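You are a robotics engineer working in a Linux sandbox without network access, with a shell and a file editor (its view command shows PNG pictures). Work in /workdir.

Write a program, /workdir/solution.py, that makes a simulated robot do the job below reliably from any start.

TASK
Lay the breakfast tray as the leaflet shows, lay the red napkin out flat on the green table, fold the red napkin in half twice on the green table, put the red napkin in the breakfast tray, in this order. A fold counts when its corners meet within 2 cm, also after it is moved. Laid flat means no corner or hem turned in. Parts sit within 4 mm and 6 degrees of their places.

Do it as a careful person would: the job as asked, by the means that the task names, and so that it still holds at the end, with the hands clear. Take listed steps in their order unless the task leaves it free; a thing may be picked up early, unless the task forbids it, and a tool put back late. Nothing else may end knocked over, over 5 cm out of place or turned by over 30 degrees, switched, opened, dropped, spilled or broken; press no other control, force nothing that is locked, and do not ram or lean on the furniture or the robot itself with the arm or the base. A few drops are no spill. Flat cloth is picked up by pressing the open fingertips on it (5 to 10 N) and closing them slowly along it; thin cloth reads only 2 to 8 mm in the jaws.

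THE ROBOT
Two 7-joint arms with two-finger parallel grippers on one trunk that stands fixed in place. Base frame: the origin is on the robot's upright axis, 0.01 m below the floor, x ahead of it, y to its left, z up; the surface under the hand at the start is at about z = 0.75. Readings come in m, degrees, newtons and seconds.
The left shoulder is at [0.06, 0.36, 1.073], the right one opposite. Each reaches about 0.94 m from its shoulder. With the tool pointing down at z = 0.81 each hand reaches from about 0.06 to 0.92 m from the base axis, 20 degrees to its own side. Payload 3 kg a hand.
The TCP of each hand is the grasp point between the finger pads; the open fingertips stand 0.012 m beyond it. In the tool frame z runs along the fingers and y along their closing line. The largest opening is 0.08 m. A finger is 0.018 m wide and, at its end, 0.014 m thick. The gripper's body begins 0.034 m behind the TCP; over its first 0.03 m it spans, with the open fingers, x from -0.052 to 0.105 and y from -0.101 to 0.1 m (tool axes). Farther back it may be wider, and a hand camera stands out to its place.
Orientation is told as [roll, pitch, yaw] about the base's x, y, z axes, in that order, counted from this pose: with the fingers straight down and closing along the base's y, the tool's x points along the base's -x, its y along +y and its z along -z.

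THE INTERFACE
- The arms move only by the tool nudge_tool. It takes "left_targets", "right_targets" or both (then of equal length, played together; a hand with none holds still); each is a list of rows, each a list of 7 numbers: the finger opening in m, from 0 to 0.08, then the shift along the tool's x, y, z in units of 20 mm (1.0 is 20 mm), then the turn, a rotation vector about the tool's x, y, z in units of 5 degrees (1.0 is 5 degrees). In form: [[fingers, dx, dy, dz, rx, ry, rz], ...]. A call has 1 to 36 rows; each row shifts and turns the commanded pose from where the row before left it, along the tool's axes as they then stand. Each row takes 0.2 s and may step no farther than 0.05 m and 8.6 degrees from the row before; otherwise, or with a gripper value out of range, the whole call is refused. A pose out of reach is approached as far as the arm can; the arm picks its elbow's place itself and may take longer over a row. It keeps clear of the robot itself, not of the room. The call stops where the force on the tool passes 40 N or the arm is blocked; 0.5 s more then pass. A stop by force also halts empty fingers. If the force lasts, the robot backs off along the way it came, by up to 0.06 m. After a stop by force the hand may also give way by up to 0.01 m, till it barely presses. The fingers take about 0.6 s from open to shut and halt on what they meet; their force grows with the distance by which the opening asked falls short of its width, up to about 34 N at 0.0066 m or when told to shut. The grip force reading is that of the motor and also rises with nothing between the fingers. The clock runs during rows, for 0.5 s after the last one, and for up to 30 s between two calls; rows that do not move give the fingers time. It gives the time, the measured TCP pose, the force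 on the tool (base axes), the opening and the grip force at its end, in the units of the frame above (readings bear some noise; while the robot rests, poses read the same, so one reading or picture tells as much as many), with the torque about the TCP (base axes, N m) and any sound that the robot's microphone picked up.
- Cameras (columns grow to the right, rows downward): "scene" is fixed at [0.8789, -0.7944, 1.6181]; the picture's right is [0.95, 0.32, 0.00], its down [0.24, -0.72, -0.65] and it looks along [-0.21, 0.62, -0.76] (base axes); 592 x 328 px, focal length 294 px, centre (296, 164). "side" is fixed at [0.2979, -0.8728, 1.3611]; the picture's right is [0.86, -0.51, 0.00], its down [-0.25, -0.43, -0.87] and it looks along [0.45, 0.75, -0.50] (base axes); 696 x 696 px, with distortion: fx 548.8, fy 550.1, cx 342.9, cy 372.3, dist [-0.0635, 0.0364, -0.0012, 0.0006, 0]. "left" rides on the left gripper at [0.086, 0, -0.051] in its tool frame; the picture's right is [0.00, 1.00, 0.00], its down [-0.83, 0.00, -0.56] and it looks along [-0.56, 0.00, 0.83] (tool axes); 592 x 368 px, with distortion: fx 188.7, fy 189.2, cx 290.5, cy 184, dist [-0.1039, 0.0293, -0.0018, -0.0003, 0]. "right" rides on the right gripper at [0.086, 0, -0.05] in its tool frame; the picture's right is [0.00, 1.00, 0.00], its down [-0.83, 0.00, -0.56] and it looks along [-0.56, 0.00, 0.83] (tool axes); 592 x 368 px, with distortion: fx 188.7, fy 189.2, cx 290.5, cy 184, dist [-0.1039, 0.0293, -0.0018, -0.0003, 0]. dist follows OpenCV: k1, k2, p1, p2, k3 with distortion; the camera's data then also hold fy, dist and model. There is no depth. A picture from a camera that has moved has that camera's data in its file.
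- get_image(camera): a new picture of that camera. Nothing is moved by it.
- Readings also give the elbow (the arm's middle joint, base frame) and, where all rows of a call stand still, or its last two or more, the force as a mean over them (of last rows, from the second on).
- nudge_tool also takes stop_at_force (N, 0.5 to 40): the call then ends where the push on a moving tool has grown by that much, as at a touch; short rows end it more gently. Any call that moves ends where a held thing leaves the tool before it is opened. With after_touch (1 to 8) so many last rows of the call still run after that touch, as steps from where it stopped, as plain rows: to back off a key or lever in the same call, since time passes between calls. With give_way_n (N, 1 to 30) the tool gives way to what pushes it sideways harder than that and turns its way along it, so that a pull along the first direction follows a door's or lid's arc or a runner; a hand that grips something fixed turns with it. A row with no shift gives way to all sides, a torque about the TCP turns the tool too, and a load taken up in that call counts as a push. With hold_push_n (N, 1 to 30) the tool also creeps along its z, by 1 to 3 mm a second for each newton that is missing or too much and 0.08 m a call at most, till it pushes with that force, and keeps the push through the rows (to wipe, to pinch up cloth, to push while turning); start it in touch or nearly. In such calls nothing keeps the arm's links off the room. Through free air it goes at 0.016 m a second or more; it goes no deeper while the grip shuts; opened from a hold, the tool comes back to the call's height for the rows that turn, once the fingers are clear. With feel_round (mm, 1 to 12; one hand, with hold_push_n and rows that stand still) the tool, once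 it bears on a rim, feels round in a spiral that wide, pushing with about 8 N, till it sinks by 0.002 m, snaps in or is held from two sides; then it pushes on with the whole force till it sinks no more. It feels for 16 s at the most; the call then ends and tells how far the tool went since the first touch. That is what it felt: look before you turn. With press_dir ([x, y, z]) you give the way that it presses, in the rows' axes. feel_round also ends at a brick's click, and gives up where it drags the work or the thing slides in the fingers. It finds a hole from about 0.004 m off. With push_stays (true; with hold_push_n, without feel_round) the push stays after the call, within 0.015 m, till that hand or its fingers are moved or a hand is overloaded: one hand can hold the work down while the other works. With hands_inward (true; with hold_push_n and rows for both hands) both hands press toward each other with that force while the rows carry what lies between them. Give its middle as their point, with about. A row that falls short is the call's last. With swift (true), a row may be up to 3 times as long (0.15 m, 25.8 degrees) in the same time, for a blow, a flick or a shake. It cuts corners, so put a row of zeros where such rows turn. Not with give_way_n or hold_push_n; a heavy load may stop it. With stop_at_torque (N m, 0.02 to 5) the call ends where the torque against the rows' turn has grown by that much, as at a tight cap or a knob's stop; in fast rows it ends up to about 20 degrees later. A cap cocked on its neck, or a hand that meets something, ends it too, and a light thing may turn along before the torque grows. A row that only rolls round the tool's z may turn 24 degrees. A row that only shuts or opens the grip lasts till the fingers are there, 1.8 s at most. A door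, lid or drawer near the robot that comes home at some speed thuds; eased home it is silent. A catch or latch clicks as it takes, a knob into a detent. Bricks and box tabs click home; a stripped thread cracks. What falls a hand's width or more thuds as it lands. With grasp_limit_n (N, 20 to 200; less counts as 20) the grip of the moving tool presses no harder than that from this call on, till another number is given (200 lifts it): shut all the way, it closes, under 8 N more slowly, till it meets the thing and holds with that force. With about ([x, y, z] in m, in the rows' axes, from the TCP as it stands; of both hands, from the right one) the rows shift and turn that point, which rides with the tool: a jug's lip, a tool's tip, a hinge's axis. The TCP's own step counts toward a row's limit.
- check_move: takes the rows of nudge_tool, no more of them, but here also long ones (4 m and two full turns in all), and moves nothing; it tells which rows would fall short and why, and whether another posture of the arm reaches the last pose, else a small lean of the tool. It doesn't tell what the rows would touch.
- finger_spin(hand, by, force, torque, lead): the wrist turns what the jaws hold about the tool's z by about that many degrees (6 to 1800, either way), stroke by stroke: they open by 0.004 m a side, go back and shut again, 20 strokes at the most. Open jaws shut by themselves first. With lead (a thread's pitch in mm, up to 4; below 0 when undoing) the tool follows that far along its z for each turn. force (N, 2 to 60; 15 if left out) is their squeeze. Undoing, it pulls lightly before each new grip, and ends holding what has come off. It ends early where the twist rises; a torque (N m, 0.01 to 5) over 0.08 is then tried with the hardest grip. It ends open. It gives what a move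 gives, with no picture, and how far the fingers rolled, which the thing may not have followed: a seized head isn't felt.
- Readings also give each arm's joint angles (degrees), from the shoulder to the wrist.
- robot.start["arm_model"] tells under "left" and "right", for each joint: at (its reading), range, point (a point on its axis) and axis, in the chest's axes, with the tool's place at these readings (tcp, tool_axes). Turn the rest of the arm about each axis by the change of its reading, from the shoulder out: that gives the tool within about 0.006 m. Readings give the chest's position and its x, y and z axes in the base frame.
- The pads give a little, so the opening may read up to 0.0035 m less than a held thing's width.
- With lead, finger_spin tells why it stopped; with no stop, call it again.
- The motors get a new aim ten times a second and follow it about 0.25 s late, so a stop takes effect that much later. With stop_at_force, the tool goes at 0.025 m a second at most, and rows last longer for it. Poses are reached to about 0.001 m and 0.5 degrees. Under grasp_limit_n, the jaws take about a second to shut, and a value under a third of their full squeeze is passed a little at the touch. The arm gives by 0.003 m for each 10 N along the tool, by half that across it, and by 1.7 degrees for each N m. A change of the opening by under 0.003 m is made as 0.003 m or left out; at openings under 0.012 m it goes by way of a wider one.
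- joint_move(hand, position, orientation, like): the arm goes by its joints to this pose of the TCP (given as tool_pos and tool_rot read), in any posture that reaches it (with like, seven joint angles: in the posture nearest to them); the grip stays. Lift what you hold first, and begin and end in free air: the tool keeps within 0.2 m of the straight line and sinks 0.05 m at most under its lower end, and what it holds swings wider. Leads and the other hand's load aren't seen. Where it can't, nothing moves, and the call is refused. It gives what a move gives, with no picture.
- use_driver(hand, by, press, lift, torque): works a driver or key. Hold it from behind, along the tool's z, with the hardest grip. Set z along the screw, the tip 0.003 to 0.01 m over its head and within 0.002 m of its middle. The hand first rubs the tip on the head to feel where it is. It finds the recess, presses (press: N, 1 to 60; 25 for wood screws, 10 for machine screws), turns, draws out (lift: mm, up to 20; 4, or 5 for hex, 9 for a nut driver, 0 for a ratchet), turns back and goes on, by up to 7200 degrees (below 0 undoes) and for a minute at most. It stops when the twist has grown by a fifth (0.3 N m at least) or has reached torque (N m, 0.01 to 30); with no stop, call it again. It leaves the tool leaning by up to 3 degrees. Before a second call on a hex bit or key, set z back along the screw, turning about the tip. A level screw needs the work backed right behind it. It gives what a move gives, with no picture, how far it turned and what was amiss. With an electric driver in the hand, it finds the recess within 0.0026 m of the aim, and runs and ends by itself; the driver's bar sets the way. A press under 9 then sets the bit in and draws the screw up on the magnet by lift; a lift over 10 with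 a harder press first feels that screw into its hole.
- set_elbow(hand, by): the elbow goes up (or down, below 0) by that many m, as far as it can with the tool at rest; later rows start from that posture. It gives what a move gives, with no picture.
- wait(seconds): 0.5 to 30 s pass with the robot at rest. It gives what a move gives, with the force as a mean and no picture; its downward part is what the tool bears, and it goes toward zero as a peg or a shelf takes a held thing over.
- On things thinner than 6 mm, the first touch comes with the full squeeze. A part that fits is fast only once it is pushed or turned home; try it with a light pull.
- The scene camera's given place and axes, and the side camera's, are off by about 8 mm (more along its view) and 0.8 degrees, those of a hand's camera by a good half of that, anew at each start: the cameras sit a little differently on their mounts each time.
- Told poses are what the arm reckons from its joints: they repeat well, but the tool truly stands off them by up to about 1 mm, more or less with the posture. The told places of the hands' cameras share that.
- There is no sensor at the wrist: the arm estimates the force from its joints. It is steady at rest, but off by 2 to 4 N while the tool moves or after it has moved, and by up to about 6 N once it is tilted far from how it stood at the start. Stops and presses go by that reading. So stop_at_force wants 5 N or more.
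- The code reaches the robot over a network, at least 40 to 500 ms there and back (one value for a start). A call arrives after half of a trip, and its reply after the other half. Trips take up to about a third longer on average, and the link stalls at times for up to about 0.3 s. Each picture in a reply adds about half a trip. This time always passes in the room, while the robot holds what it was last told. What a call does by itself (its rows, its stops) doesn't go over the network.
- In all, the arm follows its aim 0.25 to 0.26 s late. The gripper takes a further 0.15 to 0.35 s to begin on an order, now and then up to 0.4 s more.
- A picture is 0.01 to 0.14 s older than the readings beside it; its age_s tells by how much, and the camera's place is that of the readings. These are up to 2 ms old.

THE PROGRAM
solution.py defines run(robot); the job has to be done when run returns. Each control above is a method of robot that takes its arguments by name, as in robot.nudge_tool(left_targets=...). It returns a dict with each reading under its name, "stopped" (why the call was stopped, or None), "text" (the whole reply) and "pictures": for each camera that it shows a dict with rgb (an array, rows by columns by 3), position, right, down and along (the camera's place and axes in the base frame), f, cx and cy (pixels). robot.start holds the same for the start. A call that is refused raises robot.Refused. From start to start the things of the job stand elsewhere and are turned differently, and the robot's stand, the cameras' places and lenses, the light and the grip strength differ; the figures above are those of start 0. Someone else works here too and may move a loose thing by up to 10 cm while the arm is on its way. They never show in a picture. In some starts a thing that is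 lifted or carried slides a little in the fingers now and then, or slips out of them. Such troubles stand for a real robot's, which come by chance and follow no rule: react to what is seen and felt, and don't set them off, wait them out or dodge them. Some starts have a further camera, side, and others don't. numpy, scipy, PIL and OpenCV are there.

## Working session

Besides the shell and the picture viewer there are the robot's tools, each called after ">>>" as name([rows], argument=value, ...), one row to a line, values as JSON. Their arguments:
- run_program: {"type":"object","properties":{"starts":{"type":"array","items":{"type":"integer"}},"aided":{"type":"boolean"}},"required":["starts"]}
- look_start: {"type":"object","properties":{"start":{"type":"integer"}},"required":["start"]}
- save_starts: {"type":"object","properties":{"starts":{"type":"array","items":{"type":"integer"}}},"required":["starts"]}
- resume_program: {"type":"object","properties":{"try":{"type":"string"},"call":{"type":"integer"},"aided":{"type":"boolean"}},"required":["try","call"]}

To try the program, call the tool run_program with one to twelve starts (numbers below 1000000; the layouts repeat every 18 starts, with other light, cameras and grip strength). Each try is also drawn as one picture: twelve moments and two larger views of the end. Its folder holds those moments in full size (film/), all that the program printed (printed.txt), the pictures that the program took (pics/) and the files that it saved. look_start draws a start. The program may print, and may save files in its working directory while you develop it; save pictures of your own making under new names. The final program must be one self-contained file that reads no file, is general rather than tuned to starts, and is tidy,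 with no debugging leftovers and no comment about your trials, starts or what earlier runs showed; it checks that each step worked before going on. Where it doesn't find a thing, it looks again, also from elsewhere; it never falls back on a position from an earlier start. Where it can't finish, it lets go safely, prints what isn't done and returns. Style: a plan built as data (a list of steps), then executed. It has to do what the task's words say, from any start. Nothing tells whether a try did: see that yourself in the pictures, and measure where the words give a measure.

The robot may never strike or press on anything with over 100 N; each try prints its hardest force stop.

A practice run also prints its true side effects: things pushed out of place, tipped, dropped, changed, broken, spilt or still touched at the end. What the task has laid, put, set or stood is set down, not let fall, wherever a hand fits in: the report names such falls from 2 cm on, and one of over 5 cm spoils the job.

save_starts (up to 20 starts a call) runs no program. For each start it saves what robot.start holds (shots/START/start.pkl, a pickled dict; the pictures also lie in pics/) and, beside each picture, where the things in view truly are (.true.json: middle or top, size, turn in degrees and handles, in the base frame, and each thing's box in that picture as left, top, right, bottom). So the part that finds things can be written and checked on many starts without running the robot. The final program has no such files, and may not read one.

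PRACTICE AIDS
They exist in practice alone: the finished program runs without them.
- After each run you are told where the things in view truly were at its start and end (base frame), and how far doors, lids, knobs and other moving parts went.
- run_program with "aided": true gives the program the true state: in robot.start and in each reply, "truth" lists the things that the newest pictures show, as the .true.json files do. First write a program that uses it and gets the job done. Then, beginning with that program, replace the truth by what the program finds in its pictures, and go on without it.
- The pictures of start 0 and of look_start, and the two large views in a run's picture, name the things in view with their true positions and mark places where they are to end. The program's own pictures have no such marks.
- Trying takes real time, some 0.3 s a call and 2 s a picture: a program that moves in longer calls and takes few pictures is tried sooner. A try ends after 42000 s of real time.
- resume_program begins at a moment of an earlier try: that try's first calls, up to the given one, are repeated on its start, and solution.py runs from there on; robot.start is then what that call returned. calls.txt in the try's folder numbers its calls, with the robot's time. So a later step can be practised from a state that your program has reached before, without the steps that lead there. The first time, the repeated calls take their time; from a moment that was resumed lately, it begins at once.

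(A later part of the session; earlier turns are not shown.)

```bash
cd /workdir && cat src/90_napkin.py src/95_plan.py
```

```text
# ---------------------------------------------------------------- spreading the napkin

NARROW_GAP, WIDE_GAP = 0.048, 0.066
ALMOST_OPEN = 0.85
BY_A_HEM = Drape(0.36, 0.37, 0.39, 0.04, 0, [face_to_face(0.33, -90), side_by_side(-0.165), side_by_side(0.165)])
BY_A_DIAGONAL = Drape(0.29, 0.48, 0.32, 0.05, 0, [])
BY_A_CORNER = Drape(0.46, 0.2, 0.47, 0.03, 0, [])
SHAKING_HEIGHT = 0.42


def hem_likeness(first, second):
    """How much two corners of the outline look like the ends of one hem, from 0 to 1."""
    ends = [a.squareness * (1 + 2 * np.exp(-(angle_between(a.sides, b.point - a.point).min() / 18) ** 2))
            for a, b in ((first, second), (second, first))]
    return (sum(ends) + 4 * np.exp(-((norm(first.point - second.point) - NAPKIN) / 0.13) ** 2)) / 10


def count_near(point, others):
    return sum(norm(p[:2] - point[:2]) < 0.09 for p in others)


def has_room(bench, hand, pinch):
    """Whether the hand gets to this pinch on the table or in the tray's bed, clear of other things."""
    tips = placed(tool_frame(pinch.pose), finger_points(pinch.gap))
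    return (bench.room(hand, pinch.pose) > 0 and bench.within_edges(tips).min() > 0.002
            and bench.clearance(tips) > -TRAY_FLOOR - 0.004
            and norm(bench.arms.outward(hand, pinch.pose)) > LOW_RANGE[0] - 0.03)


def corner_pinches(bench, sheet, hand, corner, toward, turn):
    """The pinches of a corner after which the hand can turn that much, each with its cost, the best first.

    Narrow jaws take the top layer alone. They open wider where they close aslant to the weave or have missed.
    """
    side = min(corner.sides, key=lambda direction: angle_between(direction, toward))
    options = []
    for askew in range(0, 360, 15):
        gap = min(NARROW_GAP + 0.006 * (count_near(corner.point, bench.tried) + (20 < askew % 90 < 70)), WIDE_GAP)
        yaw = wrapped(bearing(side) + 90 + askew, MIDDLE_YAW[hand])
        site = sheet.pinch_site(corner.point, yaw, gap) if abs(yaw + turn - MIDDLE_YAW[hand]) < 115 else None
        if site is None:
            continue
        still = np.sign((site - corner.point) @ heading(yaw + 90))
        pinch = Pinch(bench.reaching(hand, at_height(site, bench.top + FINGERTIP), yaw), gap, still)
        costs = [0.04 * (askew % 180 > 0 and corner.squareness > SQUARE_ENOUGH / 2), abs(wrapped(askew, 0, 180)) / 2000,
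                 norm(site - corner.point), 2 * max(EASY_RANGE[0] - norm(bench.arms.outward(hand, site)), 0),
                 abs(yaw + turn) / 20000, abs(pinch.pose[4]) / 600, 0.02 * bench.times_tried(pinch.pose)]
        if has_room(bench, hand, pinch):
            options.append((sum(costs), pinch))
    return sorted(options, key=lambda option: option[0])


def promise(bench, pair):
    """How well a lift by these two corners should go, given what has been tried."""
    return hem_likeness(*pair) - 0.06 * sum(count_near(corner.point, bench.tried + bench.last_held) for corner in pair)


def lanes_for_hems(bench):
    """The best lanes for laying the napkin by a hem, away from the robot and toward it."""
    facings = bearing(bench.table[:, 0]) + np.arange(-30, 21, 10)
    return [find_lanes(bench, side_by_side(0), BY_A_HEM, facings + way)[0][1] for way in (0, 180)]


def turn_on_table(bench, sheet, turn):
    """Press on the napkin with both hands and turn it, on the way to where it has most room; tells if they could."""
    shift = np.mean(lanes_for_hems(bench), axis=0)[:2] - sheet.middle[:2]
    for share, askew in product((1, 0.7), (0, -15, 15)):
        presses = {}
        for hand, side in SIDE.items():
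            outward = side * heading(90 - share * turn / 2 + askew)
            for distance in np.arange(0.06, 0.15, 0.01):
                press = Pinch(pose(sheet.middle + distance * outward + FINGERTIP * UP, bearing(-outward)), 0.02, 0)
                if sheet.chart.read(sheet.depth, press.pose[:3]) > 0.028 and has_room(bench, hand, press):
                    presses[hand] = press
        if len(presses) < 2:
            continue
        hands = Lift(bench, presses, 0)
        start = hands.place
        goal = start + [*np.clip(shift, -0.06, 0.06), 0, share * turn, 0]
        if hands.fits(start, goal):
            hands.get_ready(ELBOW_OUT)
            if hands.can_pass(start, goal):
                motions = [level_frame(place[:3], place[3]) @ level_frame(-start[:3])
                           for place in np.linspace(start, goal, 8)[1:]]
                hands.press_and_slide(dict.fromkeys(HANDS, motions))
                for poses in bench.tried, bench.last_held:
                    poses[:] = [carried(p, motions[-1]) for p in poses]
                return True
    return False


def bring_hem_round(bench, sheet):
    """Turn the napkin till its most promising hem can be lifted; gives its outline.

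    The far hem is laid with the longest run, so a near one goes there, too, once it has been laid in vain.
    """
    def turn_for(pair):
        across = np.cross(pair[0].point - pair[1].point, UP)
        turn = -bearing(across * np.sign(across @ (pair[0].point - sheet.middle)))
        in_vain = sheet.openness > ALMOST_OPEN and all(count_near(corner.point, bench.last_held) for corner in pair)
        return np.clip(turn, -80, 80) if 50 < abs(turn) <= (180 if in_vain else 130) else 0

    for _ in range(2):
        best = max(combinations(sheet.corners, 2), default=None,
                   key=lambda pair: promise(bench, pair) - 0.04 * bool(turn_for(pair)))
        if not (best and hem_likeness(*best) > 0.55 and turn_for(best) and turn_on_table(bench, sheet, turn_for(best))):
            break
        sheet = look_at_napkin(bench)
    return sheet


def lifts_by_two_corners(bench, sheet, turn_over):
    """Lifts by two corners of the outline that lie about side by side, the most promising first.

    The held hem leads, unless the napkin is to be turned over. A mere bundle is not laid close to the near edge.
    """
    pairs = [(a, b) for a, b in product(sheet.corners, repeat=2)
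             if norm(a.point - b.point) > 0.2 and abs(bearing(a.point - b.point) - 90) < 60]
    away, toward = lanes_for_hems(bench)
    for left, right in sorted(pairs, key=lambda pair: -promise(bench, pair))[:8]:
        ahead = bearing(left.point - right.point) - 90
        behind_hem = (sheet.middle - left.point) @ heading(ahead)
        taut = hem_likeness(left, right) > 0.6 and abs(norm(left.point - right.point) - NAPKIN) < 0.018
        is_near = behind_hem > (0.02 if bench.within_edges(toward[:3]) > 0.12 else 0.08)
        lane = toward if is_near != turn_over else away
        turn = wrapped(lane[3], 0, 180) - ahead
        options = product(corner_pinches(bench, sheet, "left", left, right.point - left.point, turn)[:12],
                          corner_pinches(bench, sheet, "right", right, left.point - right.point, turn)[:12])
        lifts = (Lift(bench, {"left": a, "right": b}, lane[3] - turn)
                 for (_, a), (_, b) in sorted(options, key=lambda pair: pair[0][0] + pair[1][0]))
        for lift in islice((lift for lift in lifts if lift.span() > LEAST_SPAN and lift.fits(lift.place)), 2):
            length = NAPKIN + FINGERTIP - abs((lift.place[:3] - left.point) @ heading(ahead))
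            drape = BY_A_HEM._replace(length=length, run=length)
            if lift.fits(*way_up(lift, lane), *descent(lane, drape)):
                yield lift, lane, drape, taut


def way_up(lift, lane):
    return behind(lift.place, 0, 0.3), behind(lane, 0.17, SHAKING_HEIGHT)


def hang_by_two_corners(bench, lift, lane, drape, taut):
    """Lift the napkin, shake it out unless it hangs taut, and lay it down with a long run if there is room for one."""
    lift.take()
    times = {hand: count_near(pinch.pose, bench.last_held) + 1 + (bench.arms.opening(hand) > ONE_LAYER_READS)
             for hand, pinch in lift.pinches.items()}
    lift.lead(*way_up(lift, lane), speed=0.2)
    span = lift.span()
    if not taut:
        lift.shake(-0.08 * UP)
        lift.check()
        lift.stretch()
        lift.shake(-0.09 * bench.table[:3, 0])
    hanging = BY_A_DIAGONAL if lift.span() + 2 * drape.length > 2.9 * NAPKIN else drape
    for way in ways_to_lay(bench, lift.stance(), hanging, [lane[3]]):
        if lift.can_pass(*descent(*way)):
            lane, drape = way
            break
    else:
        lift.set_apart(span)
    lift.lay(behind(lane, SPLAY, drape.height), drape._replace(run=drape.run - SPLAY), 0.15)
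    lift.let_go_of_hem()
    lift.rise()
    bench.tried, bench.last_held = [], [bench.arms.aim[hand] for hand in HANDS for _ in range(times[hand])]


def hang_by_one_corner(bench, sheet):
    """Lift the napkin by one point and lay it across the table at full length: its far tip is then a corner."""
    options = []
    for hand in HANDS:
        stance = {hand: pose([0, 0, 0], MIDDLE_YAW[hand])}
        tightness, lane = find_lanes(bench, stance, BY_A_CORNER, (-105, -90, -75, 75, 90, 105))[0]
        options += [(cost - 0.02 * corner.squareness + 0.05 * tightness, hand, pinch, lane) for corner in sheet.corners
                    for cost, pinch in corner_pinches(bench, sheet, hand, corner, sheet.middle - corner.point, 0)]
    if not options:
        raise Setback("no hand can take the napkin where it lies")
    _, hand, pinch, lane = min(options, key=lambda option: option[0])
    lift = Lift(bench, {hand: pinch}, lane[3] + pinch.pose[5] - MIDDLE_YAW[hand])
    lift.get_ready(ELBOW_UP)
    lift.take()
    lift.lead(behind(lift.place, 0, 0.3), behind(lane, 0.25, 0.53), speed=0.2)
    lift.shake(-0.1 * UP)
    lift.check()
    lift.lay(lane, BY_A_CORNER, 0.17)
    lift.push_over()
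    bench.tried, bench.last_held, bench.outcomes = [], [], []


def uncover(bench, part):
    """Lift the napkin off the part and lay it back toward its own middle."""
    sheet, hidden = Sheet(bench, bench.views), at_height(bench.parts[part][:3, 3], bench.top)
    away = unit(sheet.middle - hidden)
    beside = [Corner(hidden + distance * away, [away], 0) for distance in (0.08, 0.1, 0.12)]
    bench.note_heights()
    options = [(cost + norm(spot.point - hidden), hand, pinch) for spot, hand in product(beside, HANDS)
               for cost, pinch in corner_pinches(bench, sheet, hand, spot, away, 0)]
    if options:
        _, hand, pinch = min(options, key=lambda option: option[0])
        lift = Lift(bench, {hand: pinch._replace(still=0)}, bearing(away))
        lift.get_ready(ELBOW_UP)
        lift.take()
        lift.lead(behind(lift.place, 0, 0.12), behind(lift.place, -0.08, 0.12), behind(lift.place, -0.12, 0.05),
                  speed=0.06)
        lift.push_over()


def shake_out(bench, sheet):
    """Lift the napkin by two corners, or by one where that isn't possible or has not opened it for long.

    If it has often come out almost flat, it is turned over: a corner that curls under then curls up.
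    """
    bench.outcomes.append(sheet.openness > ALMOST_OPEN)
    if len(bench.outcomes) < 10 or any(bench.outcomes[-10:]):
        sheet = bring_hem_round(bench, sheet)
        turn_over = bench.outcomes[-1] and sum(bench.outcomes) % 6 == 5
        for lift, lane, drape, taut in islice(lifts_by_two_corners(bench, sheet, turn_over), 5):
            lift.get_ready(ELBOW_UP)
            if lift.can_pass(*way_up(lift, lane), *descent(lane, drape)):
                return hang_by_two_corners(bench, lift, lane, drape, taut)
    hang_by_one_corner(bench, sheet)


def pressing(bench, hand, point, inward, stroke):
    """Shut fingertips on the cloth, as near to the point as they can stand and then go outward by the stroke."""
    for inset, yaw in product(np.arange(0, 0.11, 0.015), (90, 45, 0)):
        site = at_height(point + inset * inward, bench.top + FINGERTIP)
        end = Pinch(bench.reaching(hand, site, bearing(bench.table[:, 0]) - SIDE[hand] * yaw), 0.0, 0)
        start = end._replace(pose=carried(end.pose, level_frame(stroke * inward)))
        if has_room(bench, hand, end) and has_room(bench, hand, start):
            return start
    return None


def pull_taut(bench, ends, slack):
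    """Hold one end down and stroke this much slack out toward the other, which has more room; tells if it could."""
    off_things = bench.chart.distance_to(bench.fixed > 0)
    fixed, loose = sorted(ends, key=lambda end: min(bench.within_edges(end), bench.chart.read(off_things, end),
                                                    end[0] - EASY_RANGE[0] + 0.05))
    way = unit(loose - fixed)
    holder, stroker = HANDS if way[1] < 0 else HANDS[::-1]
    presses = {holder: pressing(bench, holder, fixed + 0.03 * way, way, 0),
               stroker: pressing(bench, stroker, loose - max(0.015, 0.03 - slack) * way, -way, slack)}
    if any(press is None for press in presses.values()):
        return False
    hands = Lift(bench, presses, 0)
    hands.get_ready(ELBOW_OUT)
    if not hands.can_pass(hands.place):
        return False
    hands.press_and_slide({holder: [np.eye(4)], stroker: [level_frame(slack * way)]})
    return True


def smooth_out(bench):
    """Pull an almost open napkin along its shorter diagonal till it lies flat and square; gives its outline."""
    pulled = np.zeros(2)
    for pulls_left in range(4, -1, -1):
        sheet = look_at_napkin(bench)
        corners, _, tips, stray, bluntness = sheet.quadrangle(0)
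        ends = corners if stray < 0.012 else tips
        diagonals = norm(ends[:2] - ends[2:])
        shorter = diagonals.argmin()
        slack = (diagonals.max() if is_flat(sheet) else DIAGONAL + 0.008) - diagonals[shorter]
        helps = (sheet.openness > ALMOST_OPEN and bluntness.max() < 0.02 and 0.007 < slack < 0.06
                 and abs(diagonals[shorter] - pulled[shorter]) > 0.003)
        if not (helps and pulls_left and pull_taut(bench, ends[shorter::2], slack)):
            break
        pulled[shorter] = diagonals[shorter]
    return sheet


def spread_napkin(bench):
    """Hang the napkin from its corners, lay it down and smooth it, till it lies flat where it can be folded."""
    bench.map_table(bench.look_around(STANDPOINTS[0]))
    for _ in range(8):
        sheet = smooth_out(bench)
        if is_flat(sheet) and any(lifts_to_fold(bench, sheet, FIRST_FOLD)):
            bench.tried, bench.outcomes = [], []
            return
        shake_out(bench, sheet)
    raise Setback("the napkin does not lie flat")


# ---------------------------------------------------------------- folding the napkin

# A fold halves the napkin's length. The first one is laid askew, so that the hands can stand
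# one behind the other for the second without the arms meeting.
Fold = namedtuple("Fold", "width gap closing drape facings")
FIRST_FOLD = Fold(NAPKIN, 0.052, Lift.close, Drape(0.185, 0.37, 0.31, 0.028, 55, [face_to_face(0.15, 0)]),
                  (-48, -56, -64, 116, 124, 132))
SECOND_FOLD = Fold(NAPKIN / 2, OPEN, Lift.gather, Drape(0.175, 0.26, 0.31, 0.028, 55, [{"right": pose([0, 0, 0], 60)}]),
                   (0, 180))
HEM_INSET, CREASE_INSET = 0.018, 0.011
FOLDING_HEIGHT = 0.21


def lifts_to_fold(bench, sheet, fold):
    """Lifts by both ends of the line that the fold is to lie on, with their lanes; the roomiest first.

    The half with a curled corner goes in front, so that it ends underneath. After a miss, the fingers shift a little.
    """
    yaw, doubled = bearing(bench.table[:, 0]), fold.width < NAPKIN
    quadrangle = sheet.quadrangle(wrapped(bench.creases[0] + 90, yaw, 180) if doubled else yaw)
    if not is_rectangle(quadrangle, NAPKIN, fold.width, 0.02):
        return
    ends = dict(zip(HANDS, quadrangle.corners.reshape(2, 2, 3).mean(axis=1)))
    ahead = bearing(ends["left"] - ends["right"]) - 90
    pinches, aside = {}, (0, 0.003, -0.003)[len(bench.tried) % 3] * heading(ahead)
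    for hand in HANDS:
        inward = unit(ends[other(hand)] - ends[hand])
        on_crease = doubled and inward @ heading(bench.creases[0]) < 0
        inset = np.median((sheet.edge[norm(sheet.edge - ends[hand]) < 0.05] - ends[hand]) @ inward)
        site = ends[hand] + (inset + (CREASE_INSET if on_crease else HEM_INSET)) * inward + aside
        reads = (ONE_LAYER_READS if doubled and not on_crease else CLOTH_READS[0], STALLED_READS)
        pinches[hand] = Pinch(pose(at_height(site, bench.top + FINGERTIP), bearing(inward)), fold.gap, 0, reads)
        if not has_room(bench, hand, pinches[hand]):
            return
    ways = ways_to_lay(bench, Lift(bench, pinches, ahead).stance(), fold.drape, yaw + np.array(fold.facings))
    if quadrangle.bluntness.max() > 0.008:
        curled_side = 0 if quadrangle.bluntness.argmax() in (0, 3) else 180
        ways.sort(key=lambda way: abs(wrapped(way[0][3] - yaw - curled_side)) > 90)
    for share, (lane, drape) in product((1, 0.7, 0.4), ways):
        lane = lane * [1, 1, 1, 1, share]
        lift = Lift(bench, pinches, ahead + lane[3] - wrapped(lane[3], yaw, 180))
        if lift.fits(behind(lift.place, 0, FOLDING_HEIGHT), *descent(lane, drape)):
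            yield lift, lane, drape


def fold_napkin(bench, fold):
    """Raise the napkin by its middle line, so that the halves come together, and lay it down doubled."""
    sheet = look_at_napkin(bench)
    for lift, *_ in islice(lifts_to_fold(bench, sheet, fold), 1):
        lift.get_ready(ELBOW_OUT)
        sheet = lift.look_closely(sheet)
    for lift, lane, drape in lifts_to_fold(bench, sheet, fold):
        if lift.can_pass(behind(lift.place, 0, FOLDING_HEIGHT), *descent(lane, drape)):
            break
    else:
        shake_out(bench, look_at_napkin(bench))
        raise Undone("the napkin does not lie ready for this fold")
    lift.take(fold.closing)
    bench.creases = lane[3] + np.r_[0, bench.creases[0] - lift.place[3]]
    lift.lead(behind(lift.place, 0, FOLDING_HEIGHT), speed=0.1)
    lift.lay(lane, drape, 0.08)
    lift.check()
    lift.push_over()
    bench.tried, bench.last_held = [], list(bench.arms.aim.values()) * 2


def check_fold(bench, fold):
    """Where corners do not meet, one layer stands out, and the outline is larger than half of what it was."""
    _, sides, _, stray, _ = look_at_napkin(bench).quadrangle(bench.creases[0])
    excess = (sides - [NAPKIN / 2, fold.width] * 2) / np.sqrt([1, 2 * fold.width / NAPKIN] * 2)
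    if abs(excess).max() > 0.009 or stray > 0.013:
        raise Undone("the fold is askew")


def straighten(bench):
    """Pull the once folded napkin out to its length, if a pinch has left a ridge in it."""
    ends = look_at_napkin(bench).quadrangle(bench.creases[0]).corners.reshape(2, 2, 3).mean(axis=1)
    slack = NAPKIN + 0.008 - norm(ends[0] - ends[1])
    if len(bench.tried) > 2 or slack > 0.1 or slack > 0.016 and not pull_taut(bench, ends, slack):
        raise Undone("the folded napkin is rumpled")


# ---------------------------------------------------------------- putting the napkin in the tray

PACKET_REACH = 0.13
TIP_GAP = 0.055


def packet_frame(bench, sheet):
    """The twice folded napkin's frame: under its middle, x toward the tip in which the creases meet."""
    quadrangle = sheet.quadrangle(bench.creases[0])
    if not is_rectangle(quadrangle, NAPKIN / 2, NAPKIN / 2, 0.03):
        raise Undone("the napkin is no longer neatly folded")
    middle = bench.napkin = at_height(quadrangle.corners.mean(axis=0), bench.top)
    tip = max(quadrangle.corners, key=lambda corner: corner @ sum(map(heading, bench.creases)))
    return level_frame(middle, bearing(tip - middle))


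def look_down(bench, where):
    """Look straight down on this frame with the right hand's camera."""
    yaw = bearing(bench.tray[:, 0]) + 45
    bench.arms.gap["right"] = OPEN
    bench.send("right", pose(at_height(where[:3, 3], bench.top + 0.2) + 0.055 * heading(yaw), yaw, 20))
    return [bench.arms.look("right")]


def slide_packet(bench, packet, *goals):
    """Press on the middle of the folded napkin, which holds its layers together, and slide it through these frames."""
    def comfort(hand):
        stretches = [norm(bench.arms.outward(hand, where[:3, 3])) for where in (packet, *goals)]
        return min(min(stretches) - EASY_RANGE[0], EASY_RANGE[1] - max(stretches), 0.05) - 0.03 * SIDE[hand]

    hand, turn = max(HANDS, key=comfort), bearing((goals[-1] @ inverse(packet))[:, 0])
    press = Lift(bench, {hand: Pinch(pose(packet[:3, 3] + UP * FINGERTIP, MIDDLE_YAW[hand] - turn / 2), OPEN)}, 0)
    press.get_ready(ELBOW_OUT)
    press.press_and_slide({hand: [goal @ inverse(packet) for goal in goals]})
    bench.creases, bench.napkin = bench.creases + turn, goals[-1][:3, 3]


def comb_corners(bench):
    """Slide the folded napkin's loose corners out over the table's edge and back, so that none stays tucked under."""
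    def room_on_way(spot):
        return bench.chart.read(off_things, np.linspace(packet[:3, 3], spot[:3, 3], 5)[1:]).min()

    packet = packet_frame(bench, look_at_napkin(bench))
    off_things = bench.chart.distance_to(bench.fixed > 0)
    spot = max((bench.table @ level_frame([PACKET_REACH + 0.02 - bench.table_half[0], along, 0])
                for along in np.arange(-0.3, 0.3, 0.02)), key=room_on_way)
    slide_packet(bench, packet, spot, spot @ level_frame([-0.02 - PACKET_REACH / 2, 0, 0]), spot)


def draw_over_rim(bench, sheet, entered):
    """Pinch the folded napkin's tip, where all layers hang together, and draw it low into the tray."""
    way = bearing(entered[:, 0])
    tip = sheet.edge[(sheet.edge @ heading(way)).argmax()]
    site = at_height(tip - (TIP_GAP / 2 - 0.002) * heading(way), bench.top + FINGERTIP)
    lift = Lift(bench, {"right": Pinch(pose(site, way + 90), TIP_GAP, 1)}, way)
    lift.get_ready(ELBOW_OUT)
    lift.take(partial(Lift.close, push=RESTING_PUSH))
    end = np.r_[placed(entered, [PACKET_REACH - TIP_GAP, 0, 0])[:2], TRAY_FLOOR + 0.03, way, 0]
    left = norm((end - lift.place)[:2])
    lift.lead(behind(lift.place, 0, 0.04), behind(end, 0.8 * left, 0.065), behind(end, 0.45 * left, 0.065),
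              behind(end, 0.15 * left, 0.045), end, speed=0.05)
    lift.check()
    lift.push_over()


def by_the_bed(bench, inward=0.0, aside=0.0, turn=0.0):
    """A frame near the middle of the tray's bed; its x points the way that the napkin comes in."""
    return bench.tray @ level_frame([TRAY_BED[0], 0, 0], -90) @ level_frame([inward, aside, 0], turn)


def put_napkin_in_tray(bench):
    """Slide the folded napkin up to the tray, draw it in tip first and turn it square, so that no layer hangs free."""
    packet = packet_frame(bench, look_at_napkin(bench))
    bench.follow_tray(look_down(bench, by_the_bed(bench)))
    progress = (inverse(by_the_bed(bench)) @ packet)[0, 3]
    if progress < -TRAY_HALF[1] - NAPKIN / 4:
        waiting = by_the_bed(bench, -TRAY_HALF[1] - 0.04 - PACKET_REACH, -0.01)
        slide_packet(bench, packet, waiting)
        packet = waiting
    if progress < -0.04:
        draw_over_rim(bench, Sheet(bench, look_down(bench, packet)), by_the_bed(bench, -0.01, -0.01))
    for _ in range(3):
        sheet = Sheet(bench, look_down(bench, by_the_bed(bench)))
        bench.follow_tray(sheet.views)
        packet = packet_frame(bench, sheet)
        if abs(placed(inverse(by_the_bed(bench)), sheet.edge)[:, :2]).max() < TRAY_HALF[1]:
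            return
        goal = by_the_bed(bench, turn=45)
        turn = bearing((goal @ inverse(packet))[:, 0])
        slide_packet(bench, packet, packet @ level_frame([0, 0, 0], 0.7 * turn), goal)
    raise Undone("the napkin does not lie within the tray")


# ---------------------------------------------------------------- the plan

# After a setback, the work goes on so many steps back.
Step = namedtuple("Step", "name action arguments attempts back", defaults=[0])

PLAN = [
    Step("find the table and the tray", Bench.get_bearings, (), 3),
    Step("stand the juice glass in the tray", lay_part, (GLASS, 0), 10),
    Step("stand the egg cup in the tray", lay_part, (CUP, 1), 10),
    Step("stand the honey jar in the tray", lay_part, (JAR, 2), 10),
    Step("stand the salt shaker in the tray", lay_part, (SHAKER, 3), 10),
    Step("set the egg in its cup", lay_part, (EGG, CUP), 10),
    Step("chart the cleared table", Bench.survey, (STANDPOINTS[0],), 3),
    Step("lay the napkin out flat", spread_napkin, (), 100),
    Step("fold the napkin in half", fold_napkin, (FIRST_FOLD,), 30, back=1),
    Step("check the first fold", check_fold, (FIRST_FOLD,), 30),
    Step("straighten the folded napkin", straighten, (), 50),
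    Step("fold the napkin in half again", fold_napkin, (SECOND_FOLD,), 40, back=1),
    Step("check the second fold", check_fold, (SECOND_FOLD,), 30),
    Step("comb the napkin's corners out", comb_corners, (), 30),
    Step("check the folded napkin", check_fold, (SECOND_FOLD,), 30),
    Step("put the napkin in the tray", put_napkin_in_tray, (), 20),
]
PATIENCE = 14000


def free_hands(bench):
    """Set down whatever the hands still hold, open them and raise them clear."""
    arms = bench.arms
    if bench.table is None:
        return
    arms.rest(1.0)
    holding = [hand for hand in HANDS if arms.gap[hand] == 0 and arms.opening(hand) > 0.001]
    if holding and bench.napkin is not None:
        middle = np.mean([arms.aim[hand][:3] for hand in holding], axis=0)
        if middle[2] > bench.top + OVER_THINGS:
            arms.follow({hand: [arms.aim[hand] + np.r_[(bench.napkin - middle)[:2], 0, 0, 0, 0]] for hand in holding}, 0.1)
    if holding:
        arms.follow({hand: [at_height(arms.aim[hand], min(arms.aim[hand][2], bench.top + 0.04))] for hand in holding},
                    0.025, stop_at_force=8)
    shut = [hand for hand in HANDS if arms.gap[hand] == 0]
    if shut:
        arms.jaws({hand: min(arms.opening(hand) + 0.025, OPEN) for hand in shut}, 3)
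    arms.follow({hand: [bench.aloft(hand, arms.aim[hand], OVER_THINGS)] for hand in HANDS}, 0.1)


def run(robot):
    bench = Bench(robot)
    attempts, current = [0] * len(PLAN), 0
    while current < len(PLAN) and attempts[current] < PLAN[current].attempts and bench.arms.state["time_s"] < PATIENCE:
        step = PLAN[current]
        attempts[current] += 1
        try:
            step.action(bench, *step.arguments)
            current += 1
        except (Setback, robot.Refused) as trouble:
            print(f"{step.name}: {trouble}")
            free_hands(bench)
            if isinstance(trouble, Blocked) and bench.heights is not None:
                bench.untangle()
            current -= step.back
            if isinstance(trouble, Undone):
                current = [step.action for step in PLAN].index(spread_napkin)
    if bench.table is not None:
        bench.arms.follow({hand: bench.route(hand, bench.parked(hand), OVER_THINGS) for hand in HANDS}, 0.24)
    for step in PLAN[current:]:
        print("not done:", step.name)
```

```bash
cd /workdir && cat dev/debug.py dev/cd.py
```

```text
# ======== development only ========
import pickle, time, traceback
np.set_printoptions(precision=4, suppress=True, linewidth=200)
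TRUE = dict(zip(PARTS, ['blue juice glass', 'white egg cup', 'small honey jar', 'salt shaker', 'white egg']))
JOINTS = []
class Spy:
    me = None
    def __init__(s, robot):
        s.r = robot; s.start = robot.start; s.Refused = robot.Refused; s.n = 0; s.t = 0; s.truth = {}; Spy.me = s; s.last = None; s.pics = {}; s.f = open('log.txt', 'w'); s.t0 = time.time()
    def __getattr__(s, name):
        def call(**kw):
            r = getattr(s.r, name)(**kw); s.n += 1
            if 'time_s' in r: s.t = r['time_s']; s.last = r; JOINTS.append((s.n, {k: r[k] for k in r if k.endswith(('angles', 'elbow', 'tool_pos', 'tool_rot', '_force', 'gap'))}))
            for t in r.get('truth') or []: s.truth[t['name'] + ('_top' if 'top' in t else '')] = t
            ex = [l for l in r['text'].split('\n') if not l.startswith(('left_', 'right_', 'chest', 'time_s', 'left joints', 'right joints', 'taken', 'stops so far', 'hardest press')) and 'as much as was asked' not in l]
            if ex and name != 'check_move': log('  !', name, str(ex)[:260])
            if name == 'check_move': s.checked = r['text']
            if name == 'get_image':
                c = kw['camera']; s.pics[s.n] = dict({k: v for k, v in r['pictures'][c].items() if k != 'rgb'}, cam=c, truth=dict(s.truth), read={k: v for k, v in (s.last or {}).items() if k not in ('text', 'truth', 'pictures')})
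            return r
        return call
def log(*a):
    __import__('builtins').print(f'[{Spy.me.n} {Spy.me.t:.0f}s]', *a, file=Spy.me.f, flush=True)
def true_frame(part):
    t = Spy.me.truth.get(TRUE[part])
    return None if t is None else level_frame(t['centre'], t['yaw'] - 90, t['tilt'])
def fr(f): return None if f is None else f'{(f[:3, 3] * 1e3).round(1)} tilt {angle_between(f[:3, 2], UP):.1f}@{bearing(f[:, 2]):.0f}'
def trace(name, after=None, before=None, owner=None):
    fn = getattr(owner, name) if owner else globals()[name]
    def w(*a, **k):
        if before: log(name, '>', before(*a, **k))
        try: r = fn(*a, **k)
        except Setback as e:
            if not getattr(e, 'seen', 0): log('SETBACK in', name, e); e.seen = 1
            raise
        if after: log(name, after(r, *a, **k))
        return r
    setattr(owner, name, w) if owner else globals().__setitem__(name, w)
def true_held(b, hand, part):
    t = true_frame(part)
    return None if t is None else inverse(tool_frame(b.arms.measured(hand))) @ t
trace('locate', lambda r, b, p: (p.name, [q.name[:5] for q in b.parts], fr(b.parts[p]), fr(true_frame(p))))
trace('uncover', lambda r, b, p: p.name)
trace('make_room', lambda r, b, p: p.name)
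trace('plan_transfer', lambda r, b, p, g: r and (r.hand, round(float(r.cost), 1), r.take.round(3).tolist(), r.give.round(3).tolist(), 'direct' if r.goal is g else 'relay'))
trace('pick_up', lambda r, b, h, p, t: (fr(r), fr(true_held(b, h, p)), b.arms.opening(h)))
trace('check_hold', lambda r, b, h, p, held, v: ('same' if r is held else 'SLID ' + fr(r), fr(true_held(b, h, p)), b.arms.opening(h)))
trace('touch', lambda r, a, h, g, *x: (r, ((a.measured(h) - g)[:3] * 1e3).round(1).tolist(), a.force(h).tolist()), owner=Arms)
trace('seen_in_seat', lambda r, b, p, pl, h: ('goal', fr(seat(b, p, pl)), 'seen', fr(r), 'true', fr(true_frame(p))))
trace('lay_part')
BENCH = []
_init = Bench.__init__
def _keep(self, robot): _init(self, robot); BENCH.append(self)
Bench.__init__ = _keep
def spied(fn):
    def run(robot):
        spy = Spy(robot)
        try: fn(spy)
        except Exception as e: type(e).__name__ == 'TimeUp' or log(traceback.format_exc()) or __import__('builtins').print(traceback.format_exc()[-200:])
        finally:
            b = BENCH[-1]
            log('END real', round(time.time() - spy.t0))
            pickle.dump(dict(joints=JOINTS, pics=spy.pics, mount={h: (m.told, m.error) for h, m in b.arms.mount.items()}, table=b.table, half=b.table_half, tray=b.tray), open('data.pkl', 'wb'))
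    return run
import os
def tp(b, x, y, z=0.0): return placed(b.table, [x, y, z])
def intab(b, p): return (placed(inverse(b.table), p) * 1e3).round().astype(int).tolist()
def own(): return np.array(Spy.me.truth['red napkin']['own_corners'])
def face(): o = own(); return '+' if np.cross(o[1] - o[0], o[2] - o[1])[2] > 0 else '-'
def nap(b):
    t = Spy.me.truth.get('red napkin')
    return t and (intab(b, t['own_corners']), t['lies_open'], round((t['top_z'] - b.top) * 1e3))
def gaps(b): return [round(b.arms.opening(h) * 1e3, 1) for h in HANDS]
def hands(b): return [(h[0], intab(b, b.arms.measured(h)[:3]), round(b.arms.opening(h) * 1e3, 1), b.arms.force(h).round().tolist()) for h in HANDS]
def snap(b, cam='scene'):
    b.robot.get_image(camera=cam); log('snap', nap(b), hands(b))
_sheet = Sheet.__init__
def _sheet2(self, b, views, *a):
    _sheet(self, b, views, *a)
    c = self.chart; im = c.rgb.astype(np.uint8).copy()
    def cell(p): return tuple(int(q) for q in np.round(c.cells(p))[::-1])
    for p in self.edge[::3]: cv2.circle(im, cell(p), 0, (255, 255, 0), -1)
    for q in self.corners: cv2.circle(im, cell(q.point), 5 + int(6 * q.squareness), (0, 255, 255), 1)
    if 'red napkin' in Spy.me.truth:
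        for p, col in zip(own(), [(255, 255, 255), (0, 0, 255), (0, 0, 0), (255, 0, 255)]): cv2.circle(im, cell(p), 3, col, -1)
    b.pic = (im, cell, Spy.me.n); save_top(b)
    q = self.quadrangle(0); log('sheet', (q.sides * 1e3).round().astype(int), round(q.stray * 1e3), nap(b))
def save_top(b):
    im = b.pic[0][15:325, 30:][::-1, ::-1].copy()
    cv2.putText(im, f'{b.pic[2]}', (44, 34), 0, 0.6, (255, 255, 255), 1)
    cv2.imwrite(f'top_{b.pic[2]:04d}.png', im[..., ::-1])
Sheet.__init__ = _sheet2
def restored(robot, src):
    b = Bench(robot); D = pickle.load(open(f'/workdir/runs/{src}/data.pkl', 'rb'))
    for h in HANDS: b.arms.mount[h].error = D['mount'][h][1]
    b.table, b.table_half, b.tray = D['table'], D['half'], D['tray']
    return b
def rel():
    if 'red napkin' not in Spy.me.truth: return None
    o = own(); return (norm(o[:, None] - o) * 1e3).round().astype(int)[np.triu_indices(4, 1)].tolist()
def inlift(l):
    if 'red napkin' not in Spy.me.truth: return None
    return (placed(inverse(level_frame([*l.place[:2], l.bench.top], l.place[3])), own()) * 1e3).round().astype(int).tolist()
def shot(b, cam):
    im = np.array(b.robot.get_image(camera=cam)['pictures'][cam]['rgb'], np.uint8)
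    im = cv2.resize(im, (500, 500))[120:420, 100:460] if cam == 'side' else im[20:320, 110:470] if cam == 'scene' else cv2.resize(im[:340, 86:494], (360, 300))
    cv2.imwrite(f'shot_{Spy.me.n:04d}.png', im[..., ::-1])
def swivel(b):
    out = []
    for h in HANDS:
        s = b.arms.shoulder[h]; d = b.arms.measured(h)[:3] - s
        out.append(int(SIDE[h] * (np.array(b.arms.state[h + '_elbow']) - s) @ heading(bearing(d) + 90) * 100))
    return out
_take = Lift.take
def _take2(l, *a, **k):
    b = l.bench; n0 = len(b.tried)
    ok = False
    try: _take(l, *a, **k); ok = True
    finally:
        for h, p in l.pinches.items():
            miss = not ok and any(q is p.pose for q in b.tried[n0:])
            log('PINCH', h[0], 'gap', p.gap, 'MISS' if miss else round(b.arms.opening(h) * 1e3, 1), intab(b, p.pose[:3])[:2], 'yaw', round(p.pose[5]), 'lean', round(p.pose[4]), 'sw', swivel(b)[h == 'right'])
            if hasattr(b, 'pic'): cv2.line(b.pic[0], *[b.pic[1](p.pose[:3] + k * p.gap / 2 * heading(p.pose[5] + 90)) for k in (1, -1)], (0, 0, 0) if miss else (255, 255, 255), 2)
        if hasattr(b, 'pic'): save_top(b)
Lift.take = _take2
trace('stretch', lambda r, l: round(l.span(), 3), owner=Lift)
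trace('lay', lambda r, l, lane, d, *a: (intab(l.bench, lane[:3])[:2], round(lane[3]), 'run%d' % round(1e3 * (d.run - d.length)), gaps(l.bench), inlift(l)), owner=Lift)
trace('let_go_of_hem', lambda r, l, *a: inlift(l), owner=Lift)
trace('push_over', lambda r, l: inlift(l), owner=Lift)
_cf = Arms.can_follow
def _cf2(a, paths):
    r = _cf(a, paths)
    if not r: log('CANNOT', getattr(Spy.me, 'checked', '')[:330].replace('\n', ' '))
    return r
Arms.can_follow = _cf2
trace('packet_frame', lambda r, b, s: ('PACKET', rel()))
trace('free_hands')
def print(*a): log('PRINT', *a)
def retrace():
    PLAN[:] = [s._replace(action=globals().get(s.action.__name__, s.action)) for s in PLAN]
def closeup(b, h, pt, yaw, z=.05):
    b.arms.gap[h] = OPEN
    b.travel({h: pose(at_height(pt, b.top + z) + .02 * heading(yaw), yaw)}, .08); shot(b, h)
class TimeUp(Exception): pass
def time_limit(seconds):
    look = globals()['look_at_napkin']
    def limited(b):
        s = look(b)
        if Spy.me.t > seconds or os.path.exists('/workdir/dev/STOP'): raise TimeUp
        return s
    globals()['look_at_napkin'] = limited
def inframe(f): return (placed(inverse(f), own()) * 1e3).round().astype(int).tolist()
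```

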